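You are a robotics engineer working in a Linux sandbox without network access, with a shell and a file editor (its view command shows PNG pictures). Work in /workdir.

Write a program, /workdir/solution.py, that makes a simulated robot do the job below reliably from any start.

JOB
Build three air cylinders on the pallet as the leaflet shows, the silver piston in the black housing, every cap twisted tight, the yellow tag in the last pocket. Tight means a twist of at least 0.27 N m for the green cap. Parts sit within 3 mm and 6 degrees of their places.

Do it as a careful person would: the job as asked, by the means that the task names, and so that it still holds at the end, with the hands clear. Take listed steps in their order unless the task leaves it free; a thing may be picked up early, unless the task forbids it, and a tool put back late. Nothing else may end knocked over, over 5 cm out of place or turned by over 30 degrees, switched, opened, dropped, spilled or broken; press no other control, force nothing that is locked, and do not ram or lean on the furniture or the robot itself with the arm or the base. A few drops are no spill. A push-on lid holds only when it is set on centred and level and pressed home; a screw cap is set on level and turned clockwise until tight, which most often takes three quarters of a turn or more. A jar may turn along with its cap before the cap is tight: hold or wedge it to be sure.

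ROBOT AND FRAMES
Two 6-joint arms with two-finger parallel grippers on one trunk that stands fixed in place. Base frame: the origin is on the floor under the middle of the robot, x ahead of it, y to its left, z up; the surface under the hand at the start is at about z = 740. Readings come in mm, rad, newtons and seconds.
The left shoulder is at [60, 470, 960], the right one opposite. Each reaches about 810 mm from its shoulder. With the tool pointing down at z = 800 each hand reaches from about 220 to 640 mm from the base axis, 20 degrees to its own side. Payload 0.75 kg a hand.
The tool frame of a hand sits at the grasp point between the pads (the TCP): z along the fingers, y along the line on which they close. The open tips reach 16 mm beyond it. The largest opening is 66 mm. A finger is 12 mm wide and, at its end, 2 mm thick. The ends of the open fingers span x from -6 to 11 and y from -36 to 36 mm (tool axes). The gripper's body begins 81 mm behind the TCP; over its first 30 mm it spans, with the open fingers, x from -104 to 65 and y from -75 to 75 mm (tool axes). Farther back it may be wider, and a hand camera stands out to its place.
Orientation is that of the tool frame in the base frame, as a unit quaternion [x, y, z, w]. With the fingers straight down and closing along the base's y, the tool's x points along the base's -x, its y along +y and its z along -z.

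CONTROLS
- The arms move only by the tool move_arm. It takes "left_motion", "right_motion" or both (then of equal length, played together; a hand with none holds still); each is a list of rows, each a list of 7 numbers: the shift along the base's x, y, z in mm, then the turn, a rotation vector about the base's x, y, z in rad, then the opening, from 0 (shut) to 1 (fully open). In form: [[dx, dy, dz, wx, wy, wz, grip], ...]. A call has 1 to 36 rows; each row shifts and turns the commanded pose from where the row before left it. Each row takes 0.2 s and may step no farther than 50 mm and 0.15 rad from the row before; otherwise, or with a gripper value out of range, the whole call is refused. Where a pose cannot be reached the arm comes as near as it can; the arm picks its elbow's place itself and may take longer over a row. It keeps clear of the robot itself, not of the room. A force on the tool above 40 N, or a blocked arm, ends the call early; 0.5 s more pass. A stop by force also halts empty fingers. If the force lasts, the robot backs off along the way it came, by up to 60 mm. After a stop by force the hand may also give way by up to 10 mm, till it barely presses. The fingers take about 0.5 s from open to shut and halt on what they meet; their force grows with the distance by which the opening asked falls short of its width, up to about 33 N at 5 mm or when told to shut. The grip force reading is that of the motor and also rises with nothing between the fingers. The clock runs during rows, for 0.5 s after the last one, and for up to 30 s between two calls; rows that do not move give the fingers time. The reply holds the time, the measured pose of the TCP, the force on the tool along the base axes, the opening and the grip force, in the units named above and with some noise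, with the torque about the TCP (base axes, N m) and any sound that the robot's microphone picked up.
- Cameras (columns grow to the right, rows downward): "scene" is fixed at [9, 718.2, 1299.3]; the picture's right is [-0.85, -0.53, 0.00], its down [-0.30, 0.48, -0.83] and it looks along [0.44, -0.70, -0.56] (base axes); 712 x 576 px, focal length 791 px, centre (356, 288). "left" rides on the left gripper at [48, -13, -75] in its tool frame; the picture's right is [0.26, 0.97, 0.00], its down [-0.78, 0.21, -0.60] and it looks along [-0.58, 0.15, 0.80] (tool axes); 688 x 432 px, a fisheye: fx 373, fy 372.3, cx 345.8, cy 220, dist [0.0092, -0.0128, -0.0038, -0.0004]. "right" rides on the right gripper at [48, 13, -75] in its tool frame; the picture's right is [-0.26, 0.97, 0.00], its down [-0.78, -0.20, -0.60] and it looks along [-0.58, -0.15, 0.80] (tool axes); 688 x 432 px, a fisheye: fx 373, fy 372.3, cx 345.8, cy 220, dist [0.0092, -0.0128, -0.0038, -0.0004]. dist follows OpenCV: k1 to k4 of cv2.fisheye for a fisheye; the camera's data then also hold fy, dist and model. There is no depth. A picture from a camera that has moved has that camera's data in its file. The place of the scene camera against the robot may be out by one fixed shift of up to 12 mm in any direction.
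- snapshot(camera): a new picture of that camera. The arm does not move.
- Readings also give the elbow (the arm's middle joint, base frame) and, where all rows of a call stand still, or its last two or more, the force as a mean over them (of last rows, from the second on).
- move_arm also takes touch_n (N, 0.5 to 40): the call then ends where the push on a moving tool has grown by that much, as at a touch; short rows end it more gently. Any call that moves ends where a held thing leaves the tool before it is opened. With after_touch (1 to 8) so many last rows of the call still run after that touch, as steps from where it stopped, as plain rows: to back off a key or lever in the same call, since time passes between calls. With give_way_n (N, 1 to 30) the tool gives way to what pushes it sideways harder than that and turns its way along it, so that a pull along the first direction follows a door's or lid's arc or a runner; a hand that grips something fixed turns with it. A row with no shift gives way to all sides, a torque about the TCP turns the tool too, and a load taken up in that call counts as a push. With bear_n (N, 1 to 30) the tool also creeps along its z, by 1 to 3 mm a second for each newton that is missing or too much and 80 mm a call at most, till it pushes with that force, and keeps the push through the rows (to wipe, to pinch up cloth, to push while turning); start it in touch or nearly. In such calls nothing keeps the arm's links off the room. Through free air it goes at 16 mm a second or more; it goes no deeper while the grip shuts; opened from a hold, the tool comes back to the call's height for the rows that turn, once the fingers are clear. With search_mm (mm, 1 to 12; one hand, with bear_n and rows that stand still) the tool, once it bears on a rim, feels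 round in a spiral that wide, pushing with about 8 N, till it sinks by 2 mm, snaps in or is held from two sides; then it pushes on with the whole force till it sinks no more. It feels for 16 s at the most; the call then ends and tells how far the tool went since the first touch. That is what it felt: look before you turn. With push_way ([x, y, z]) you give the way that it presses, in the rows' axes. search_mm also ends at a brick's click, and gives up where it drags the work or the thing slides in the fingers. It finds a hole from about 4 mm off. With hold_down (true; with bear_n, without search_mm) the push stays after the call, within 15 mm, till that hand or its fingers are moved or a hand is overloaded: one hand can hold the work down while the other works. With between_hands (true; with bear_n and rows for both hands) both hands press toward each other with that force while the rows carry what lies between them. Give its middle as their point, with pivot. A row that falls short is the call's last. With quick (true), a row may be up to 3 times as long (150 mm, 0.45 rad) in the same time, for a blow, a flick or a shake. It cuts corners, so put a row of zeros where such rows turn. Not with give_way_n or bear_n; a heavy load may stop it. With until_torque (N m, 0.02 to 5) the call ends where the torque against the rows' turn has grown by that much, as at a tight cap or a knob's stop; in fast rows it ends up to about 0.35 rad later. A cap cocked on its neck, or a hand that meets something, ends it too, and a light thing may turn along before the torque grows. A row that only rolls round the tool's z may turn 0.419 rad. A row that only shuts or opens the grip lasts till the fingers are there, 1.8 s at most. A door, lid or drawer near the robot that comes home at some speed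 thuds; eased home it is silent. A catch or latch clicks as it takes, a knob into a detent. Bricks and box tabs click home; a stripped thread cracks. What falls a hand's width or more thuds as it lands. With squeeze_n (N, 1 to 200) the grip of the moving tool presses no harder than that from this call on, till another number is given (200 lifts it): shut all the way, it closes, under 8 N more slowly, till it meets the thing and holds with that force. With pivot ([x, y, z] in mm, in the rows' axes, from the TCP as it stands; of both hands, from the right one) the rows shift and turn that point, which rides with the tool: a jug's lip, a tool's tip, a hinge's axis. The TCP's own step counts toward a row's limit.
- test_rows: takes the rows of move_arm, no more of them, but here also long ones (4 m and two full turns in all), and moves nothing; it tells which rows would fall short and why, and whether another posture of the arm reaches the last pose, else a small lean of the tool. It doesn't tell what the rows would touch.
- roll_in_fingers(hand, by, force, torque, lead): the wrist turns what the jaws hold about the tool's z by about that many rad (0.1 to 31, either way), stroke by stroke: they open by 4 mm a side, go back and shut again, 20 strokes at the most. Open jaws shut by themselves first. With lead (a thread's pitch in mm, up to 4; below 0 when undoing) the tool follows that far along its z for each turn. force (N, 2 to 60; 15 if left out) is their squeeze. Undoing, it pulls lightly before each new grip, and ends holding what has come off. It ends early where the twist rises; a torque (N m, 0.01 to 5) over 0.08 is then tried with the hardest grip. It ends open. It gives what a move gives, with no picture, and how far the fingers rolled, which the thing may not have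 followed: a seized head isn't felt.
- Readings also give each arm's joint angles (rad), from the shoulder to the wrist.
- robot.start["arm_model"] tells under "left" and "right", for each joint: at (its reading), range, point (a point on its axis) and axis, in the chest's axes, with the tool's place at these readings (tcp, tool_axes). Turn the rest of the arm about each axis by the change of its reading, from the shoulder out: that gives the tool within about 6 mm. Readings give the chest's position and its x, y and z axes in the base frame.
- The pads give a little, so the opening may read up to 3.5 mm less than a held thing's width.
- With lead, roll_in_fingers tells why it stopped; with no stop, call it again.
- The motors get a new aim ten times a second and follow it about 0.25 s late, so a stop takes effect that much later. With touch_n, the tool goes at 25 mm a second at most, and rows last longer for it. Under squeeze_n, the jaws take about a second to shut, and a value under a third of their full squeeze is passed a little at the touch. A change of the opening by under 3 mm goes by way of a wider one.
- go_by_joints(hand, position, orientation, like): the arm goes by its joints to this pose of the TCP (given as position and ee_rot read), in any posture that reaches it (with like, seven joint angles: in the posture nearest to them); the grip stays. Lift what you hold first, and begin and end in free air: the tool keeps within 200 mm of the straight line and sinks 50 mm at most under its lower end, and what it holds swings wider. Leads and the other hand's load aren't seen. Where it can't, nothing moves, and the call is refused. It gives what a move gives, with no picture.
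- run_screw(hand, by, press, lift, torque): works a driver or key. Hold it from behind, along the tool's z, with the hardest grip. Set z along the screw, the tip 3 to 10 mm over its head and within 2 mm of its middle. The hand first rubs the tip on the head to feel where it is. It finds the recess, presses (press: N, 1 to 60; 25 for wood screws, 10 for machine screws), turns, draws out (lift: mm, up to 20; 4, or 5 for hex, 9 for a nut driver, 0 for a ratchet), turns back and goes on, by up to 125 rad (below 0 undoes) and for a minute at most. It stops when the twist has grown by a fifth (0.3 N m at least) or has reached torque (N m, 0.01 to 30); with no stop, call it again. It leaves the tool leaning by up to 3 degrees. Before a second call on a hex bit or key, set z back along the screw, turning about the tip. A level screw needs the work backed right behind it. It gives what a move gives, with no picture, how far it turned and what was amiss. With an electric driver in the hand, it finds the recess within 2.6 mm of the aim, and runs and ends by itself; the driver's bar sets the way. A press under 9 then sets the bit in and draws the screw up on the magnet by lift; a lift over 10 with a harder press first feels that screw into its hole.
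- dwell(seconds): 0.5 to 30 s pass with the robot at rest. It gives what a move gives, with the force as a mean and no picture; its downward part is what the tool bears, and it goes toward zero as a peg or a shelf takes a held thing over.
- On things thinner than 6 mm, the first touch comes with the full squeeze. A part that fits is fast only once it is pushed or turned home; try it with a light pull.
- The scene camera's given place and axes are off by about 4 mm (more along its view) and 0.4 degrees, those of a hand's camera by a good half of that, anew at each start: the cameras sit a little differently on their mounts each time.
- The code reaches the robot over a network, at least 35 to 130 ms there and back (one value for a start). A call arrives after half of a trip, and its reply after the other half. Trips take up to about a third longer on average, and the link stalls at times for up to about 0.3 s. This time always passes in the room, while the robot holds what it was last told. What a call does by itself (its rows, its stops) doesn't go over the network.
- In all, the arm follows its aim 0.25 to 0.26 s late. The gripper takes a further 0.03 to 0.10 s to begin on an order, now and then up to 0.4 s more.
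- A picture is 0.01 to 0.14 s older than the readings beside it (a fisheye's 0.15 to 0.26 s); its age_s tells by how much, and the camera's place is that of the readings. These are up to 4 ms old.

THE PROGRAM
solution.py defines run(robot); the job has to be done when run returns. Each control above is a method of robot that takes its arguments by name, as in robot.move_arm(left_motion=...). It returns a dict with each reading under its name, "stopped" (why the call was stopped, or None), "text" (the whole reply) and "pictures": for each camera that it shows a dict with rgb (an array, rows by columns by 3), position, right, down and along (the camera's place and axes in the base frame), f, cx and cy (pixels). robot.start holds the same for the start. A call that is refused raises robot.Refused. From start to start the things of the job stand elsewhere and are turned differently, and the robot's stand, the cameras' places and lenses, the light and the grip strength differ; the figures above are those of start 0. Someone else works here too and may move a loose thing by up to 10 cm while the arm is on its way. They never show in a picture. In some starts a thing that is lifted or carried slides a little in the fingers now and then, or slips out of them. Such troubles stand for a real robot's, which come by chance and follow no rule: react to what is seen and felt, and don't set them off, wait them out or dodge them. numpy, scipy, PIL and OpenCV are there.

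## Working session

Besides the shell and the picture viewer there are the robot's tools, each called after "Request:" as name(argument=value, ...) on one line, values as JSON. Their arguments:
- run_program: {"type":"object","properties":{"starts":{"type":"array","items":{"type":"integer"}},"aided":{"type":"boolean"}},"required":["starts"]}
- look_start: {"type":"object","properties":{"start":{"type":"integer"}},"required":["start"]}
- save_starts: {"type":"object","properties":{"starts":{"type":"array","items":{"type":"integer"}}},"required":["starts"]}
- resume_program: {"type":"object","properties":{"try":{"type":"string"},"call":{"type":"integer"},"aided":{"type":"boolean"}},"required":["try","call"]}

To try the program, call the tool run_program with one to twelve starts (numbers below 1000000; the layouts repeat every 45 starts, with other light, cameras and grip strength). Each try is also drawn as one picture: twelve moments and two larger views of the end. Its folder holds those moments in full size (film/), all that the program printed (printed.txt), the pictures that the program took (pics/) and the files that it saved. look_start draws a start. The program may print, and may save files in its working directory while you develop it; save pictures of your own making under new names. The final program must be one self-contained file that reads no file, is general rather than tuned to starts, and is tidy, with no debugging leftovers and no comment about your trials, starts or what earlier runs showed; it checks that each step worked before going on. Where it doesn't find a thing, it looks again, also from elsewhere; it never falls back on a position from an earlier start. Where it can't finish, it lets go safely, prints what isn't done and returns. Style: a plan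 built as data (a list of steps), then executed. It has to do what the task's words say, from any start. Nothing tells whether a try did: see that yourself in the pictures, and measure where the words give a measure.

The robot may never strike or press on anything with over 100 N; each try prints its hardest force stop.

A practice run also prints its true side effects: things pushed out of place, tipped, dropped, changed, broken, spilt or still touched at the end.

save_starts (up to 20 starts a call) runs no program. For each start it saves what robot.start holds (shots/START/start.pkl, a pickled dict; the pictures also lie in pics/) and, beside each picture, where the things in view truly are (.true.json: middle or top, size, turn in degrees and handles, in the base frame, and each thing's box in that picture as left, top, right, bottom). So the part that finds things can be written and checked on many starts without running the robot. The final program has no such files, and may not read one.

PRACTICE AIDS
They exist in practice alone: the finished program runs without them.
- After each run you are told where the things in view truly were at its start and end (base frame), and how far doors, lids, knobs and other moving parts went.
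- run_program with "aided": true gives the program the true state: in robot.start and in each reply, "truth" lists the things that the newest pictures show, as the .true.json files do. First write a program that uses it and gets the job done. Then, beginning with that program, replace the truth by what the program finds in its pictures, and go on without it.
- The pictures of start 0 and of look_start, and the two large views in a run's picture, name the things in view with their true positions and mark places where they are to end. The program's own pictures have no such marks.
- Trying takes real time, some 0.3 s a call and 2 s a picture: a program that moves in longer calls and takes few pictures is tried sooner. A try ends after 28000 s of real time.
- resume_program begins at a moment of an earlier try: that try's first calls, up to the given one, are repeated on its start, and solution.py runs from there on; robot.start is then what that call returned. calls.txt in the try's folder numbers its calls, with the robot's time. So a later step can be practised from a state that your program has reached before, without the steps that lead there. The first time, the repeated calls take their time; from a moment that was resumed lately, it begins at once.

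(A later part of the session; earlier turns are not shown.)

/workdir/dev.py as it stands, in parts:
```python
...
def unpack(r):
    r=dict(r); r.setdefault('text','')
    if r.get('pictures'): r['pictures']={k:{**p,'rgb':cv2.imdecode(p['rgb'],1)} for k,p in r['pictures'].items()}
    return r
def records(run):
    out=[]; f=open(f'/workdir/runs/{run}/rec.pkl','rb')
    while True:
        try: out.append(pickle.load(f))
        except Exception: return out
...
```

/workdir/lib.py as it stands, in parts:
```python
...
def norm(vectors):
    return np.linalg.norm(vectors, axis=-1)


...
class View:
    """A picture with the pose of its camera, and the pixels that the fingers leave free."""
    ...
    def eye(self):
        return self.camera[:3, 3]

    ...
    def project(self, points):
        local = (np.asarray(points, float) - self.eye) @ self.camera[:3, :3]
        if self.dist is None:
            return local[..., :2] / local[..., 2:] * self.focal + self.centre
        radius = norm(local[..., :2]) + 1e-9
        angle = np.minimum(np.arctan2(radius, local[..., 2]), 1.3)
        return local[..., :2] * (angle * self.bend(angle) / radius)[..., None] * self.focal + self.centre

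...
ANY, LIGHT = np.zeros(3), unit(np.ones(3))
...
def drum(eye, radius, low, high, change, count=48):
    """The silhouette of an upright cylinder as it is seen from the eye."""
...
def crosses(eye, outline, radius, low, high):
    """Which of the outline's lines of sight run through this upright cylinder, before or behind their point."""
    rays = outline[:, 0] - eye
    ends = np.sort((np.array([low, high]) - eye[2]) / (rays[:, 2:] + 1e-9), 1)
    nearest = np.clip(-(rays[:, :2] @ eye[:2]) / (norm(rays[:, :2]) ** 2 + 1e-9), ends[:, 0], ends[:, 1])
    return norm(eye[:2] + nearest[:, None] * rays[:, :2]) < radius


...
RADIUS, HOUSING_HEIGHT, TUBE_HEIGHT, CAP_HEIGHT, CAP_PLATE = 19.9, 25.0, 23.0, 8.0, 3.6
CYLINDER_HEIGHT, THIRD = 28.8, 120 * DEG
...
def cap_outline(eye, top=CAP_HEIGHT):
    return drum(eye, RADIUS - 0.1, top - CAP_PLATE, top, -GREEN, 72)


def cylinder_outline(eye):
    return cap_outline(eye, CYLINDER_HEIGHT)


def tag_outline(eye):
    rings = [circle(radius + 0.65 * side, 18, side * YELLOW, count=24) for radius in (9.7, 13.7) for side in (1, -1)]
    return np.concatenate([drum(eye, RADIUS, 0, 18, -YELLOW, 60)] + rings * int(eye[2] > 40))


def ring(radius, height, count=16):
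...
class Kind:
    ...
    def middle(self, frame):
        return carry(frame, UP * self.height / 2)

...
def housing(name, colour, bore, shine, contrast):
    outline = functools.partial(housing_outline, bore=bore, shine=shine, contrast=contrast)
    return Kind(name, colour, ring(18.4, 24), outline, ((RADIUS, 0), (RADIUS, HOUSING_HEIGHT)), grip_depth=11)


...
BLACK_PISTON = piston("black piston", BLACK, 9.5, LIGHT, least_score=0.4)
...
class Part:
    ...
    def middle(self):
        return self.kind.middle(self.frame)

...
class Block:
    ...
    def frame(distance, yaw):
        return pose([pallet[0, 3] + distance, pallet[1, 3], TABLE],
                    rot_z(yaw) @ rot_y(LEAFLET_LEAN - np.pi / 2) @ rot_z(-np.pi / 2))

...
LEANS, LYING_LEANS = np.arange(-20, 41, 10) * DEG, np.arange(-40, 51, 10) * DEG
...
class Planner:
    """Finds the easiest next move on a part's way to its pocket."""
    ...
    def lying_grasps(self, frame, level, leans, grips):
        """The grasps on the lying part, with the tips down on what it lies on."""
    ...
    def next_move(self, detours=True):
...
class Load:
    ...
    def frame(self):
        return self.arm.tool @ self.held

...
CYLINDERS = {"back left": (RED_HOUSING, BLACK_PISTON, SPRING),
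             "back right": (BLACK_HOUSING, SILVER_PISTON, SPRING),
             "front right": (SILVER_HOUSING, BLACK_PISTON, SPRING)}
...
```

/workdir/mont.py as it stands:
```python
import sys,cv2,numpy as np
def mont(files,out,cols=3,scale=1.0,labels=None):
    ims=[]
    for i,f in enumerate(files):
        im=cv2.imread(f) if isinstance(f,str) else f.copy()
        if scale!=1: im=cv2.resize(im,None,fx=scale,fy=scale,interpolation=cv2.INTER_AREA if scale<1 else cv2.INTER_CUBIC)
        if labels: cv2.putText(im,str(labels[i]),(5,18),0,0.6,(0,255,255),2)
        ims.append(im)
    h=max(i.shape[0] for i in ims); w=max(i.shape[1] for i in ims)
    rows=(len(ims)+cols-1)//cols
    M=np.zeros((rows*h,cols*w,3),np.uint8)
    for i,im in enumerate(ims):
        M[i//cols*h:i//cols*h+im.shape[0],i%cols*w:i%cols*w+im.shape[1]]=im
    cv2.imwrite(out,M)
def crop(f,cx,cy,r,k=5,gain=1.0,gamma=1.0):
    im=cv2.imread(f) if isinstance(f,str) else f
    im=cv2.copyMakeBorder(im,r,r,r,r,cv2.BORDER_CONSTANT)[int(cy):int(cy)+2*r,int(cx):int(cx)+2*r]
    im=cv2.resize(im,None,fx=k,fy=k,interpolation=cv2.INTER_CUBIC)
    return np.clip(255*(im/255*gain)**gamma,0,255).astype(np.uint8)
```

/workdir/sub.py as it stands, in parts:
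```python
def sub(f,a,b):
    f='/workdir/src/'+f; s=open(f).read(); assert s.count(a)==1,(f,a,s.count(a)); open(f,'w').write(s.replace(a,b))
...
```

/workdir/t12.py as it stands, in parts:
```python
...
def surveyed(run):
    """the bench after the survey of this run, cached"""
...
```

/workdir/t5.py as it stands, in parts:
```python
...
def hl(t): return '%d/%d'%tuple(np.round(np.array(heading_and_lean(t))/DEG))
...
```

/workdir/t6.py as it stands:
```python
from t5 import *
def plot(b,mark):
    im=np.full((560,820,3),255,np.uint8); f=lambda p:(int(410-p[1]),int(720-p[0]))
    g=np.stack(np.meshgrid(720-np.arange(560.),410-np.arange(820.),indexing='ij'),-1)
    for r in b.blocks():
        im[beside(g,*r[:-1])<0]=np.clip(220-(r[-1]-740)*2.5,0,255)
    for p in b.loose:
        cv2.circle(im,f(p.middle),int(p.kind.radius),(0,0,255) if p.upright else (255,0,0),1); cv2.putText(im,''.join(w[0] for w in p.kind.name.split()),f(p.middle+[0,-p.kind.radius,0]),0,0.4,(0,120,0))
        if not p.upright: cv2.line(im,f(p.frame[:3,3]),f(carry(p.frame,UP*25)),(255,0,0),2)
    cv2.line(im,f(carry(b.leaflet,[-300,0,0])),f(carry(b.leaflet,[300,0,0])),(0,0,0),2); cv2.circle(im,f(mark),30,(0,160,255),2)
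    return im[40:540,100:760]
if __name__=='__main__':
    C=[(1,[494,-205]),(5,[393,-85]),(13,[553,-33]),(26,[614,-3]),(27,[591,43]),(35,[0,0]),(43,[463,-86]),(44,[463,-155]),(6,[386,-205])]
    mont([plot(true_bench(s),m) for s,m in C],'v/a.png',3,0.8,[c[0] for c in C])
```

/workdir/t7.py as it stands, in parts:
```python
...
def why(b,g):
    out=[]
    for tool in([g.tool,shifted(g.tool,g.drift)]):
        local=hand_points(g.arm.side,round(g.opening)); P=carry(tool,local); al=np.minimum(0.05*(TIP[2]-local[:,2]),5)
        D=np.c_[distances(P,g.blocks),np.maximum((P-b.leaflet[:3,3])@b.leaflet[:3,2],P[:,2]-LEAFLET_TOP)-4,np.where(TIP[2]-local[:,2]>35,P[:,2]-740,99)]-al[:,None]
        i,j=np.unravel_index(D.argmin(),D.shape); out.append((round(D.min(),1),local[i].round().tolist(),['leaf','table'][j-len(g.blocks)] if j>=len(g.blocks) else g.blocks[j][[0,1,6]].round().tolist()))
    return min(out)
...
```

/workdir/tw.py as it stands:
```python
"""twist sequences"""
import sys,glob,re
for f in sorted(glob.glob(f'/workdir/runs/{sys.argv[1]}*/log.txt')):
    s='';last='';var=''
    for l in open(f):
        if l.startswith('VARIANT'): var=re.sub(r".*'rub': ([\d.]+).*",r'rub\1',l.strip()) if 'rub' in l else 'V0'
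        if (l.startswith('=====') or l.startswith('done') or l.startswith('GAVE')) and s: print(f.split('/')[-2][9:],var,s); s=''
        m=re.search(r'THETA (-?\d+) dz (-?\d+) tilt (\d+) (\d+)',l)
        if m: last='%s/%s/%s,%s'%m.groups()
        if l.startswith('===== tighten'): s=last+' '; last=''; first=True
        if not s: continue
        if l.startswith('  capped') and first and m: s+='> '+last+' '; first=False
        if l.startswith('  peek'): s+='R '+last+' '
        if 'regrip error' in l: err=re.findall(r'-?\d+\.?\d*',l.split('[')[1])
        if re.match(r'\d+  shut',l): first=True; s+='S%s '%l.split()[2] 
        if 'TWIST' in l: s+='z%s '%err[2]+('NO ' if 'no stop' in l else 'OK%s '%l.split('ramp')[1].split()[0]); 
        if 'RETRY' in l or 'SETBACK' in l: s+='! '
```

View /workdir/v/a.png

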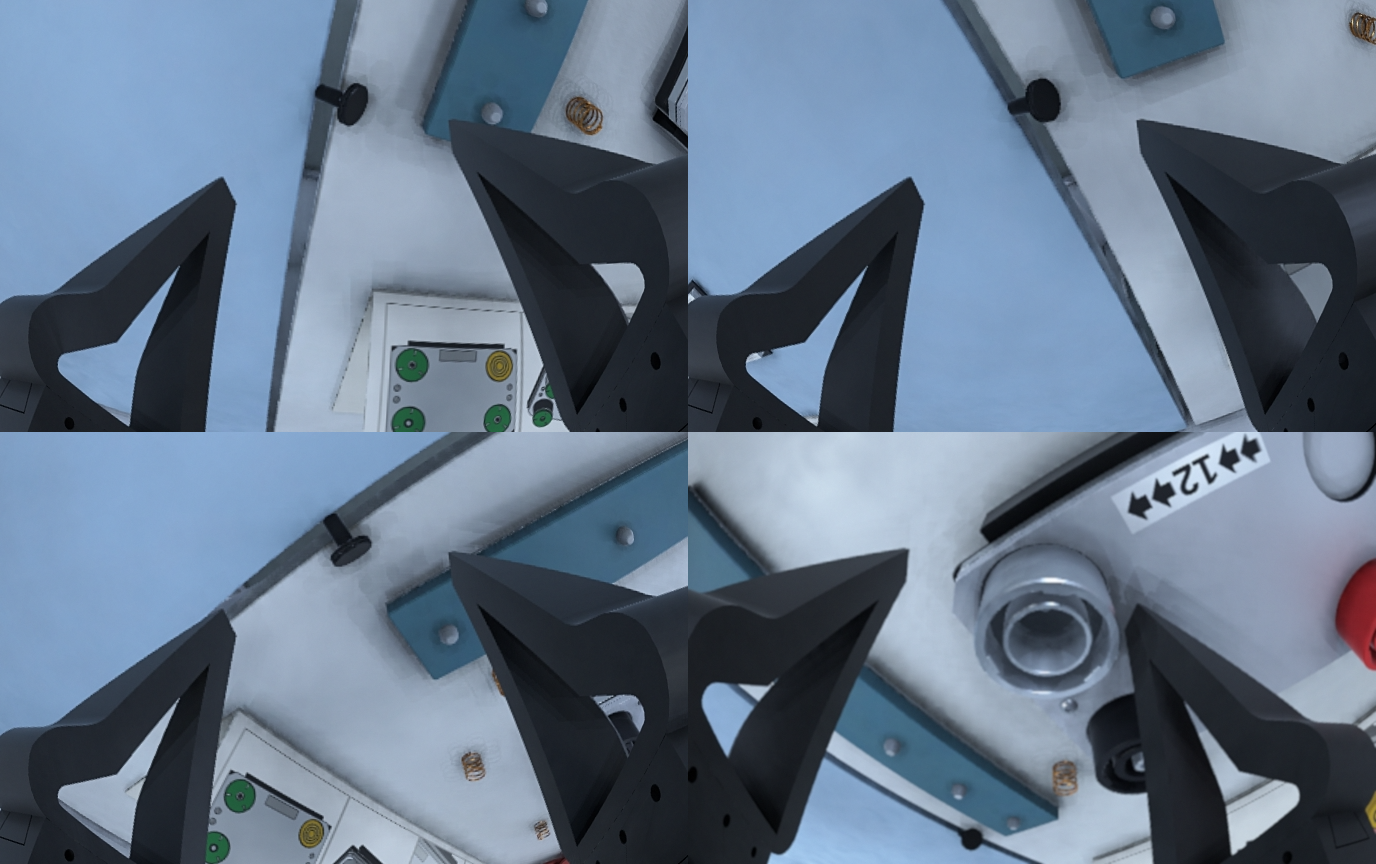

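```bash
cd /workdir && cat > t17.py <<'E'
from t12 import *
from t7 import why,hl
from t6 import plot
b=surveyed('038_start34')
print(b.leaflet[:3,3],b.leaflet[:3,2],[ (p.kind.name,p.middle.round().tolist()) for p in b.loose])
b.loose=[q for q in b.loose if 'housing' not in q.kind.name and not('piston' in q.kind.name and q.upright)]
for k,ks in CYLINDERS.items(): b.filled[k]=list(ks[:1])
p=[p for p in b.loose if p.kind is BLACK_PISTON][0]
print(p.frame.round(2))
cv2.imwrite('v/b.png',cv2.resize(plot(b,p.middle),None,fx=2,fy=2))
pl=Planner(b,p,'front right')
print(pl.next_move().cost,[(s,round(o,1)) for s,_,o in pl.spots])
for g in pl.lying_grasps(p.frame,p.level,LYING_LEANS,p.kind.lying_grips):
    if g.least<np.inf: print(g.arm.name[0],g.width,hl(g.tool),'%.1f %.1f'%(g.least,g.cost),why(b,g))
E
python t17.py
```

```text
[644.21  23.79 740.  ] [-0.89 -0.03  0.45] [('black housing', [286.0, -76.0, 752.0]), ('green cap', [483.0, 193.0, 765.0]), ('green cap', [412.0, 183.0, 765.0]), ('green cap', [340.0, 173.0, 765.0]), ('red housing', [283.0, -10.0, 752.0]), ('silver housing', [313.0, 78.0, 752.0]), ('yellow tag', [246.0, 80.0, 749.0]), ('black piston', [333.0, -163.0, 764.0]), ('black piston', [537.0, -227.0, 744.0]), ('silver piston', [543.0, -8.0, 750.0]), ('spring', [512.0, -106.0, 748.0]), ('spring', [553.0, 136.0, 748.0]), ('spring', [564.0, -40.0, 748.0])]
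[[   0.      1.     -0.    537.  ]
 [   0.56   -0.     -0.83 -218.62]
 [  -0.83    0.     -0.56  749.96]
 [   0.      0.      0.      1.  ]]
inf [(array([312.,   3., 740.]), np.float64(6.0)), (array([294., -51., 740.]), np.float64(6.0)), (array([348., -78., 740.]), np.float64(6.0)), (array([ 528., -222.,  740.]), np.float64(6.0)), (array([321.,  66., 740.]), np.float64(6.4)), (array([357., 111., 740.]), np.float64(7.0)), (array([555., -87., 740.]), np.float64(7.0)), (array([555.,  84., 740.]), np.float64(7.2)), (array([555.,  21., 740.]), np.float64(10.6))]
r 7.2 -90/-40 2.0 2.0 (np.float64(15.0), [-110.0, -25.0, -100.0], 'table')
r 7.2 -90/-30 1.1 1.1 (np.float64(23.1), [-16.0, -33.0, -20.0], 'table')
r 7.2 -90/-20 0.5 0.5 (np.float64(28.1), [-16.0, -32.0, -20.0], 'table')
r 7.2 -90/-10 0.1 0.1 (np.float64(32.2), [-16.0, -32.0, -20.0], 'table')
r 7.2 -90/0 0.0 0.0 (np.float64(35.1), [13.0, -14.0, -6.0], [392.0, -151.0, 754.0])
r 7.2 -90/10 0.1 0.1 (np.float64(31.0), [15.0, -14.0, -14.0], [392.0, -151.0, 754.0])
r 7.2 -90/20 1.1 1.1 (np.float64(25.5), [16.0, -14.0, -17.0], [392.0, -151.0, 754.0])
r 7.2 -90/30 7.2 7.2 (np.float64(19.3), [16.0, -14.0, -21.0], [392.0, -151.0, 754.0])
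r 7.2 90/-20 1.6 1.6 (np.float64(19.8), [-16.0, 32.0, -20.0], [392.0, -151.0, 754.0])
r 7.2 90/-10 0.1 0.1 (np.float64(26.0), [-13.0, 29.0, -13.0], [392.0, -151.0, 754.0])
r 7.2 90/0 0.0 0.0 (np.float64(31.1), [-12.0, 27.0, -10.0], [392.0, -151.0, 754.0])
r 7.2 90/10 0.1 0.1 (np.float64(33.4), [16.0, -32.0, -20.0], 'table')
r 7.2 90/20 0.5 0.5 (np.float64(30.5), [16.0, -32.0, -20.0], 'table')
r 7.2 90/30 1.1 1.1 (np.float64(26.7), [16.0, -32.0, -20.0], 'table')
r 7.2 90/40 2.0 2.0 (np.float64(22.0), [16.0, -33.0, -20.0], 'table')
r 7.2 90/50 3.2 3.2 (np.float64(10.4), [65.0, 2.0, -73.0], 'table')
r 19.0 -90/-40 2.0 2.0 (np.float64(15.0), [-110.0, -25.0, -100.0], 'table')
r 19.0 -90/-30 1.1 1.1 (np.float64(23.1), [-16.0, -38.0, -20.0], 'table')
r 19.0 -90/-20 0.5 0.5 (np.float64(26.7), [9.0, -20.0, 17.0], [392.0, -151.0, 754.0])
r 19.0 -90/-10 0.1 0.1 (np.float64(26.7), [9.0, -20.0, 17.0], [392.0, -151.0, 754.0])
r 19.0 -90/0 0.0 0.0 (np.float64(25.8), [12.0, -20.0, -2.0], [392.0, -151.0, 754.0])
r 19.0 -90/10 0.1 0.1 (np.float64(23.2), [13.0, -20.0, -6.0], [392.0, -151.0, 754.0])
r 19.0 -90/20 1.6 1.6 (np.float64(19.6), [15.0, -20.0, -14.0], [392.0, -151.0, 754.0])
r 19.0 90/-20 2.3 2.3 (np.float64(14.5), [-13.0, 34.0, -13.0], [392.0, -151.0, 754.0])
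r 19.0 90/-10 0.1 0.1 (np.float64(18.9), [-12.0, 33.0, -10.0], [392.0, -151.0, 754.0])
r 19.0 90/0 0.0 0.0 (np.float64(22.2), [-11.0, 31.0, -7.0], [392.0, -151.0, 754.0])
r 19.0 90/10 0.1 0.1 (np.float64(25.3), [-8.0, 28.0, -0.0], [392.0, -151.0, 754.0])
r 19.0 90/20 0.5 0.5 (np.float64(26.6), [-1.0, 20.0, 17.0], [392.0, -151.0, 754.0])
r 19.0 90/30 1.1 1.1 (np.float64(26.7), [16.0, -38.0, -20.0], 'table')
r 19.0 90/40 2.0 2.0 (np.float64(22.0), [16.0, -38.0, -20.0], 'table')
r 19.0 90/50 3.2 3.2 (np.float64(10.4), [65.0, 2.0, -73.0], 'table')
r 21.5 0/-10 0.9 0.9 (np.float64(13.9), [8.0, 29.0, -3.0], [392.0, -151.0, 754.0])
r 21.5 0/0 0.0 0.0 (np.float64(13.0), [8.0, 29.0, -3.0], [392.0, -151.0, 754.0])
r 21.5 0/10 0.1 0.1 (np.float64(12.8), [13.0, 29.0, -3.0], [392.0, -151.0, 754.0])
r 21.5 0/20 1.0 1.0 (np.float64(12.2), [13.0, 31.0, -7.0], [392.0, -151.0, 754.0])
r 21.5 0/30 4.6 4.6 (np.float64(10.7), [14.0, 33.0, -10.0], [392.0, -151.0, 754.0])
r 21.5 0/40 6.1 6.1 (np.float64(8.4), [15.0, 35.0, -13.0], [392.0, -151.0, 754.0])
r 21.5 0/50 4.7 5.5 (np.float64(5.2), [20.0, 44.0, -29.0], [392.0, -151.0, 754.0])
r 21.5 180/-40 6.1 6.3 (np.float64(6.0), [-16.0, -38.0, -20.0], [392.0, -151.0, 754.0])
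r 21.5 180/-30 4.9 4.9 (np.float64(9.4), [-13.0, -34.0, -13.0], [392.0, -151.0, 754.0])
r 21.5 180/-20 1.3 1.3 (np.float64(11.2), [-11.0, -31.0, -7.0], [392.0, -151.0, 754.0])
r 21.5 180/-10 1.0 1.0 (np.float64(12.8), [-9.0, -29.0, -3.0], [392.0, -151.0, 754.0])
r 21.5 180/0 1.5 1.5 (np.float64(12.7), [8.0, -29.0, -3.0], [392.0, -151.0, 754.0])
r 21.5 180/10 2.1 2.1 (np.float64(13.6), [8.0, -29.0, -3.0], [392.0, -151.0, 754.0])
```

```bash
cd /workdir && python tw.py 038 | cut -c1-220; grep -h "OFFSET\|nudged\|RESULT False" runs/038_*/log.txt | cut -c1-170; grep -h "plan cylinder" runs/03[678]_*/log.txt | sed 's/.*\[//; s/\].*//' | awk '{print $2}' | sort | uniq -c
```

```text
14 V0 -3/16/0,6 > -3/16/0,6 S38.6 > -4/16/1,7 S38.9 R -5/14/1,5 z0.17 NO ! > 11/13/0,0 S38.4 R 10/13/1,0 z0.45 OK7 > 70/12/0,0 S38.8 
14 V0 0/13/0,0 > 0/13/0,0 S39.1 > 0/13/1,1 S38.5 R 0/13/1,1 z-0.26 OK6 > 76/13/1,1 S38.8 
14 V0 -2/16/0,6 > -2/16/0,6 S38.8 > -3/15/0,5 S38.6 R -3/14/1,5 z-0.14 NO ! > 14/13/1,1 S38.5 R 14/13/1,1 z-0.06 OK8 > 74/13/1,1 S39.2 
19 V0 0/13/0,0 > 0/13/0,0 S38.9 > 0/13/0,0 S38.6 R 0/13/0,0 z-0.39 OK6 > 60/12/0,0 S38.9 
19 V0 -1/16/0,4 > -1/16/0,4 S39.2 > -1/13/0,0 S38.3 R -1/13/0,0 z-0.61 OK5 > 59/13/0,0 S38.8 
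19 V0 3/16/0,4 > 3/16/0,4 S38.9 > 4/16/1,5 S38.4 R 5/14/1,5 z-0.6 OK8 > -13/13/1,1 S38.8 
20 V0 1/13/0,0 > 1/13/0,0 S38.6 > 1/13/1,1 S38.3 R 2/13/1,1 z-0.5 OK6 > 61/13/0,0 S39.0 
20 V0 -2/16/0,4 > -2/16/0,4 S38.8 > -2/16/1,5 S38.0 R -3/15/0,5 z-0.19 NO ! > 13/13/0,0 S38.2 R 12/13/1,1 z0.21 OK7 > 73/13/0,0 S38.7 
20 V0 1/13/0,0 > 1/13/0,0 S38.8 > 1/13/0,0 S38.2 R 2/13/1,1 z0.04 OK7 > 62/12/0,0 S38.9 
21 V0 0/13/0,0 > 0/13/0,0 S38.6 > -1/13/1,1 S38.6 R -1/13/1,1 z-0.14 OK7 > 74/12/1,1 S38.7 
21 V0 -9/16/0,4 > -9/16/0,4 S38.6 > -9/16/1,5 S38.8 R -8/16/1,5 z-0.01 NO ! > 7/13/2,2 S38.6 R 7/13/1,1 z-0.08 OK3 > -7/13/1,1 S38.9 
21 V0 -1/16/0,6 > -1/16/0,6 S38.9 > 0/13/0,0 S38.8 R 0/13/0,1 z-0.01 OK7 > 59/12/0,0 S38.8 
22 V0 0/16/0,4 > 0/16/0,4 S38.9 > 0/13/1,1 S38.6 R 0/13/1,1 z-0.23 OK6 > 60/13/1,1 S39.1 
22 V0 84/16/0,6 > 84/16/0,6 S38.5 > 84/16/1,5 S38.8 R 85/14/1,3 z-0.49 OK1 ! > 35/13/1,1 S38.2 z0.23 OK7 > -25/13/1,1 S38.9 
22 V0 -1/16/0,5 > -1/16/0,5 S38.8 > 0/13/1,1 S38.7 R 1/12/1,1 z-0.69 OK4 > 59/13/1,1 S39.1 
23 V0 2/13/0,0 > 2/13/0,0 S38.6 > 2/13/0,0 S38.6 R 0/13/2,1 z-0.58 OK6 > -4/12/1,1 S39.0 
23 V0 -2/13/0,0 > -2/13/0,0 S38.5 > -2/13/1,1 S38.7 R -2/13/1,1 z-0.06 OK5 > 58/12/0,0 S38.4 
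23 V0 1/16/0,5 > 1/16/0,5 S38.6 > 0/12/0,0 S38.2 R 0/13/0,0 z0.02 OK6 > 60/13/0,0 S39.0 
24 V0 0/13/0,0 > 0/13/0,0 S39.0 > 0/12/1,1 S38.7 R 0/13/1,1 z-0.58 OK7 > 89/12/1,1 S38.8 
24 V0 -8/16/0,4 > -8/16/0,4 S39.1 > -7/15/1,3 S38.9 R -6/12/1,1 z0.19 OK5 > 52/12/1,1 S38.7 
24 V0 1/16/0,4 > 1/16/0,4 S38.9 > 1/13/1,1 S38.3 R 1/13/2,2 z-0.12 OK7 > 61/12/1,1 S39.1 
28 V0 -6/16/0,6 > -6/16/0,6 S38.7 > -1/16/0,4 S38.5 R -2/15/1,4 z-0.52 OK8 > 19/13/0,0 S38.8 
28 V0 -1/16/0,5 > -1/16/0,5 S38.7 > 0/16/1,5 S38.5 R 0/16/1,6 z-0.08 NO ! > 15/13/1,1 S38.3 R 15/13/2,2 z-0.53 OK5 > 41/13/2,2 S38.8 
28 V0 3/13/0,0 > 3/13/0,0 S38.6 > 2/13/1,1 S38.4 R 2/13/0,0 z-0.06 OK5 > 62/13/1,1 S39.1 
30 V0 0/13/0,0 > 0/13/0,0 S38.5 > 0/13/0,0 S38.3 R 0/13/0,1 z-0.06 OK7 > 74/13/0,0 S38.6 
30 V0 -1/13/0,0 > -1/13/0,0 S39.1 > -2/13/0,0 S38.7 R -1/13/1,2 z-0.19 OK9 > -14/13/1,1 S38.5 
30 V0 -3/13/0,0 > -3/13/0,0 S38.5 > -3/13/1,1 S38.5 R -3/13/1,1 z-0.34 OK5 > -30/12/0,0 S38.9 
43 V0 -1/16/0,5 > -1/16/0,5 S38.5 > -1/16/1,5 S38.3 R 0/16/1,6 z0.7 NO ! > 15/13/1,1 S38.3 R 15/13/1,1 z-0.48 OK5 > 0/12/1,1 S39.1 
43 V0 0/16/0,4 > 0/16/0,4 S38.9 > 1/15/1,3 S38.2 R 1/13/1,1 z0.6 OK5 > 61/13/0,0 S39.4 
43 V0 0/16/0,5 > 0/16/0,5 S38.7 ! ! ! ! ! ! ! ! 
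44 V0 -1/16/0,6 > -1/16/0,6 S38.9 > -1/16/1,5 S38.2 R -1/16/1,4 z-0.52 NO ! > 13/13/1,1 S38.4 R 12/13/1,1 z-0.28 OK2 ! > 32/13/0,0 S38.7 z0.14 OK7 > 32/13/1,1 S38.9 
44 V0 -2/13/0,0 > -2/13/0,0 S38.9 > -2/13/0,0 S38.6 R -2/13/1,1 z-0.58 OK5 > 58/13/0,0 S39.0 
44 V0 0/13/0,0 > 0/13/0,0 S39.0 > -1/12/1,1 S38.4 R 0/12/1,1 z-0.3 OK7 > 60/13/1,1 S39.3 
OFFSET black piston back left 3.0 197
OFFSET silver piston back right 2.5 86
OFFSET black piston front right 2.5 164
OFFSET spring back left 3.0 193
OFFSET spring back right 2.5 282
RESULT False black housing [464, -50, 783] y-87.0 t0 | silver piston [464, -50, 784] y73.0 t0 | bronze spring [466, -52, 803] y-57.0 t4
258  nudged [0.66 1.07 2.62] 16.0 right [180. -10.]
OFFSET spring front right 3.0 296
OFFSET black piston back left 2.5 351
OFFSET silver piston back right 3.0 212
OFFSET black piston front right 2.5 301
OFFSET spring back left 2.5 179
OFFSET spring back right 2.5 25
RESULT False black housing [479, -43, 783] y-123.0 t0 | silver piston [479, -44, 784] y-94.0 t0 | bronze spring [481, -43, 803] y70.0 t4
231  nudged [ 0.66  0.43 -1.28] 16.0 left [-45.  30.]
OFFSET spring front right 2.5 289
OFFSET black piston back left 3.0 284
OFFSET silver piston back right 2.5 248
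OFFSET black piston front right 2.5 108
OFFSET spring back left 3.0 139
RESULT False red housing [532, 122, 783] y-116.0 t0 | black piston [532, 122, 784] y2.0 t0 | bronze spring [528, 125, 803] y-162.0 t4
218  nudged [-0.25 -0.51  1.29] 15.7 left [-0. 10.]
RESULT False red housing [532, 122, 783] y-116.0 t0 | black piston [532, 121, 784] y2.0 t0 | bronze spring [528, 122, 803] y-160.0 t4
235  nudged [ 1.35 -1.91  5.1 ] 15.9 left [ 90. -10.]
OFFSET spring back right 2.5 292
RESULT False bronze spring [539, 0, 803] y135.0 t4 | black housing [536, 3, 783] y29.0 t0 | silver piston [535, 4, 784] y-166.0 t0
288  nudged [ 0.97 -0.42  3.28] 15.4 left [-45.  30.]
RESULT False bronze spring [539, 0, 803] y135.0 t4 | black housing [536, 3, 783] y29.0 t0 | silver piston [535, 4, 784] y-166.0 t0
306  nudged [-0.13 -0.61 -1.94] 15.8 right [45. 30.]
OFFSET spring front right 3.0 69
OFFSET black piston back left 2.5 295
OFFSET silver piston back right 3.0 309
OFFSET black piston front right 3.0 70
OFFSET spring back left 3.0 57
OFFSET spring back right 3.0 73
RESULT False black housing [416, 1, 783] y157.0 t0 | silver piston [415, 1, 784] y-32.0 t0 | bronze spring [416, 4, 803] y-83.0 t4
288  nudged [1.18 1.71 1.92] 15.8 right [30. 10.]
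RESULT False black housing [416, 1, 783] y157.0 t0 | silver piston [416, 0, 784] y-33.0 t0 | bronze spring [417, 2, 803] y-83.0 t4
308  nudged [-0.2   0.02  0.3 ] 16.0 left [-60.  10.]
OFFSET spring front right 2.5 143
      3 -10.
      2 -20.
     42 0.
     32 10.
      8 20.
      4 30.
```

```bash
cd /workdir && for r in 44 22 28 21; do echo == $r; grep "TWIST" runs/038_start$r/log.txt | cut -c1-200; done
```

```text
== 44
426  TWIST no stop 3 4 3 -1 2 7 5 7 6 5 5 4 6 2 6 4 4 1 5 2 3 1 1 5 0 4 7 2 5 3 7 5 15 15
447  TWIST 19 20 26 29 25 41 54 56 49 ramp 2 
478  TWIST 30 44 59 45 35 24 40 51 59 ramp 7 
575  TWIST 6 7 7 9 7 6 5 6 12 12 18 21 28 29 30 46 60 ramp 5 
684  TWIST 5 7 4 10 7 8 12 3 9 15 20 18 22 26 30 30 35 50 ramp 7 
== 22
369  TWIST 4 6 2 9 6 2 4 3 9 17 16 21 26 32 32 50 ramp 6 
482  TWIST 5 1 4 2 5 -1 4 3 -0 1 3 -1 7 1 7 -1 -4 3 32 38 52 ramp 1 
516  TWIST 6 2 7 4 3 9 8 3 9 13 17 20 25 26 30 36 29 46 54 ramp 7 
631  TWIST 13 22 17 14 12 18 12 10 18 24 26 23 31 32 31 51 56 54 ramp 4 
== 28
352  TWIST 4 4 -1 0 1 1 3 7 3 1 -1 5 -0 -2 -2 0 3 -1 2 2 1 3 6 21 30 17 22 26 22 20 24 31 37 30 37 36 ramp 8 
470  TWIST no stop 0 1 4 8 7 1 4 1 3 1 4 -0 3 5 5 6 10 3 3 3 1 8 0 3 5 6 6 5 2 3 -1 2 6 9
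498  TWIST 19 22 27 32 36 38 41 60 ramp 5 
603  TWIST 5 2 1 2 4 2 -1 4 7 12 15 19 27 33 30 50 ramp 5 
== 21
330  TWIST 2 7 1 7 6 2 2 9 3 5 12 5 18 17 21 26 31 34 30 44 35 46 ramp 7 
457  TWIST no stop 8 6 2 1 -1 1 -1 1 2 4 -2 9 4 2 -1 3 -1 0 1 4 1 5 4 -2 -1 1 0 1 -2 2 -4 5 -1 1
501  TWIST 0 1 4 2 2 4 -1 -2 4 4 2 5 7 10 10 5 6 7 5 8 11 16 23 24 32 34 33 ramp 3 
609  TWIST 3 7 5 1 5 2 4 7 11 13 13 20 22 28 29 41 29 38 63 ramp 7 
```

```bash
cd /workdir && python - <<'E'
from rp import *
R=dev.records('038_start43')
ims=[]
for i in (641,643,645,647,654,656,658,667):
    r=dev.unpack(R[i][2]); p=list(r['pictures'].values())[0]; v=View(p)
    c=v.project(np.array([388.,-35,782]))
    ims.append(crop(v.rgb[...,::-1].copy(),*np.clip(c,0,[687,431]).astype(int),85,2,1.15,0.75))
mont(ims,'v/a.png',4)
E
grep -h "marks" runs/038_*/log.txt | awk '{print $3}' | sort -n | awk '{a[NR]=$1} END{print NR,a[1],a[2],a[3],a[int(NR*0.05)],a[int(NR*0.1)],a[int(NR/2)],a[NR]}'
```

```text
114 0.55 0.56 0.62 0.68 0.79 1.70 2.21
```

View /workdir/v/a.png

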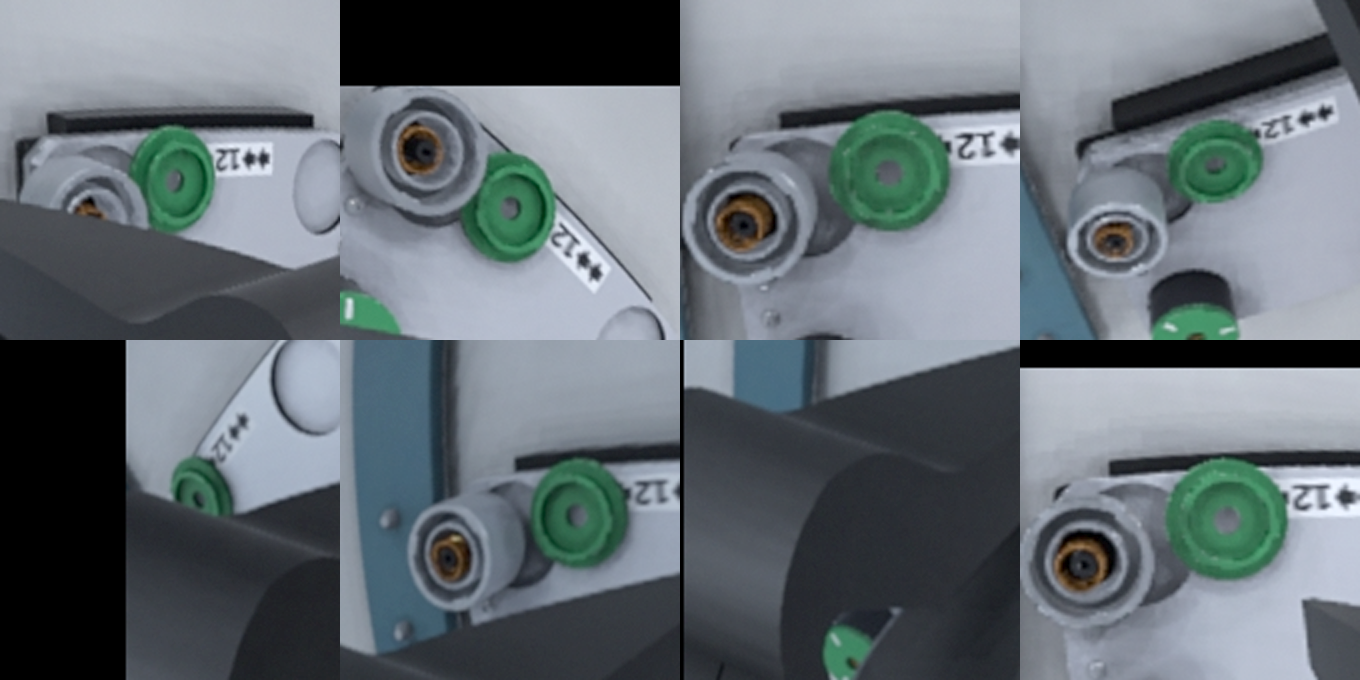

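```bash
cd /workdir && cp -r src src_old6 && cat sub.py && cat > e.py <<'E'
from sub import *
# ---- parts
sub('e_parts','''def cylinder_outline(eye):
    return cap_outline(eye, CYLINDER_HEIGHT)
''','''def cylinder_outline(eye):
    """The cap and, from the side or from below, the housing."""
    cap = cap_outline(eye, CYLINDER_HEIGHT)
    if eye[2] > HOUSING_HEIGHT + 0.4 * norm(eye[:2]):
        return cap
    cap = cap[(cap[:, 0, 2] > HOUSING_HEIGHT + 1) | ~crosses(eye, cap, RADIUS - 1, 0, HOUSING_HEIGHT - 1)]
    wall = drum(eye, RADIUS, 0, HOUSING_HEIGHT, ANY)
    return np.concatenate([cap[~crosses(eye, cap, RADIUS - 1, 0, HOUSING_HEIGHT - 1)], wall[wall[:, 0, 2] < HOUSING_HEIGHT]])
''')
E
echo
```

```text
def sub(f,a,b):
    f='/workdir/src/'+f; s=open(f).read(); assert s.count(a)==1,(f,a,s.count(a)); open(f,'w').write(s.replace(a,b))
def between(f,a,b,new):
    """replaces from the start of a up to the start of b"""
    f='/workdir/src/'+f; s=open(f).read(); assert s.count(a)==1,(f,a,s.count(a)); i=s.index(a); j=s.index(b,i+1) if b else len(s); open(f,'w').write(s[:i]+new+s[j:])
```

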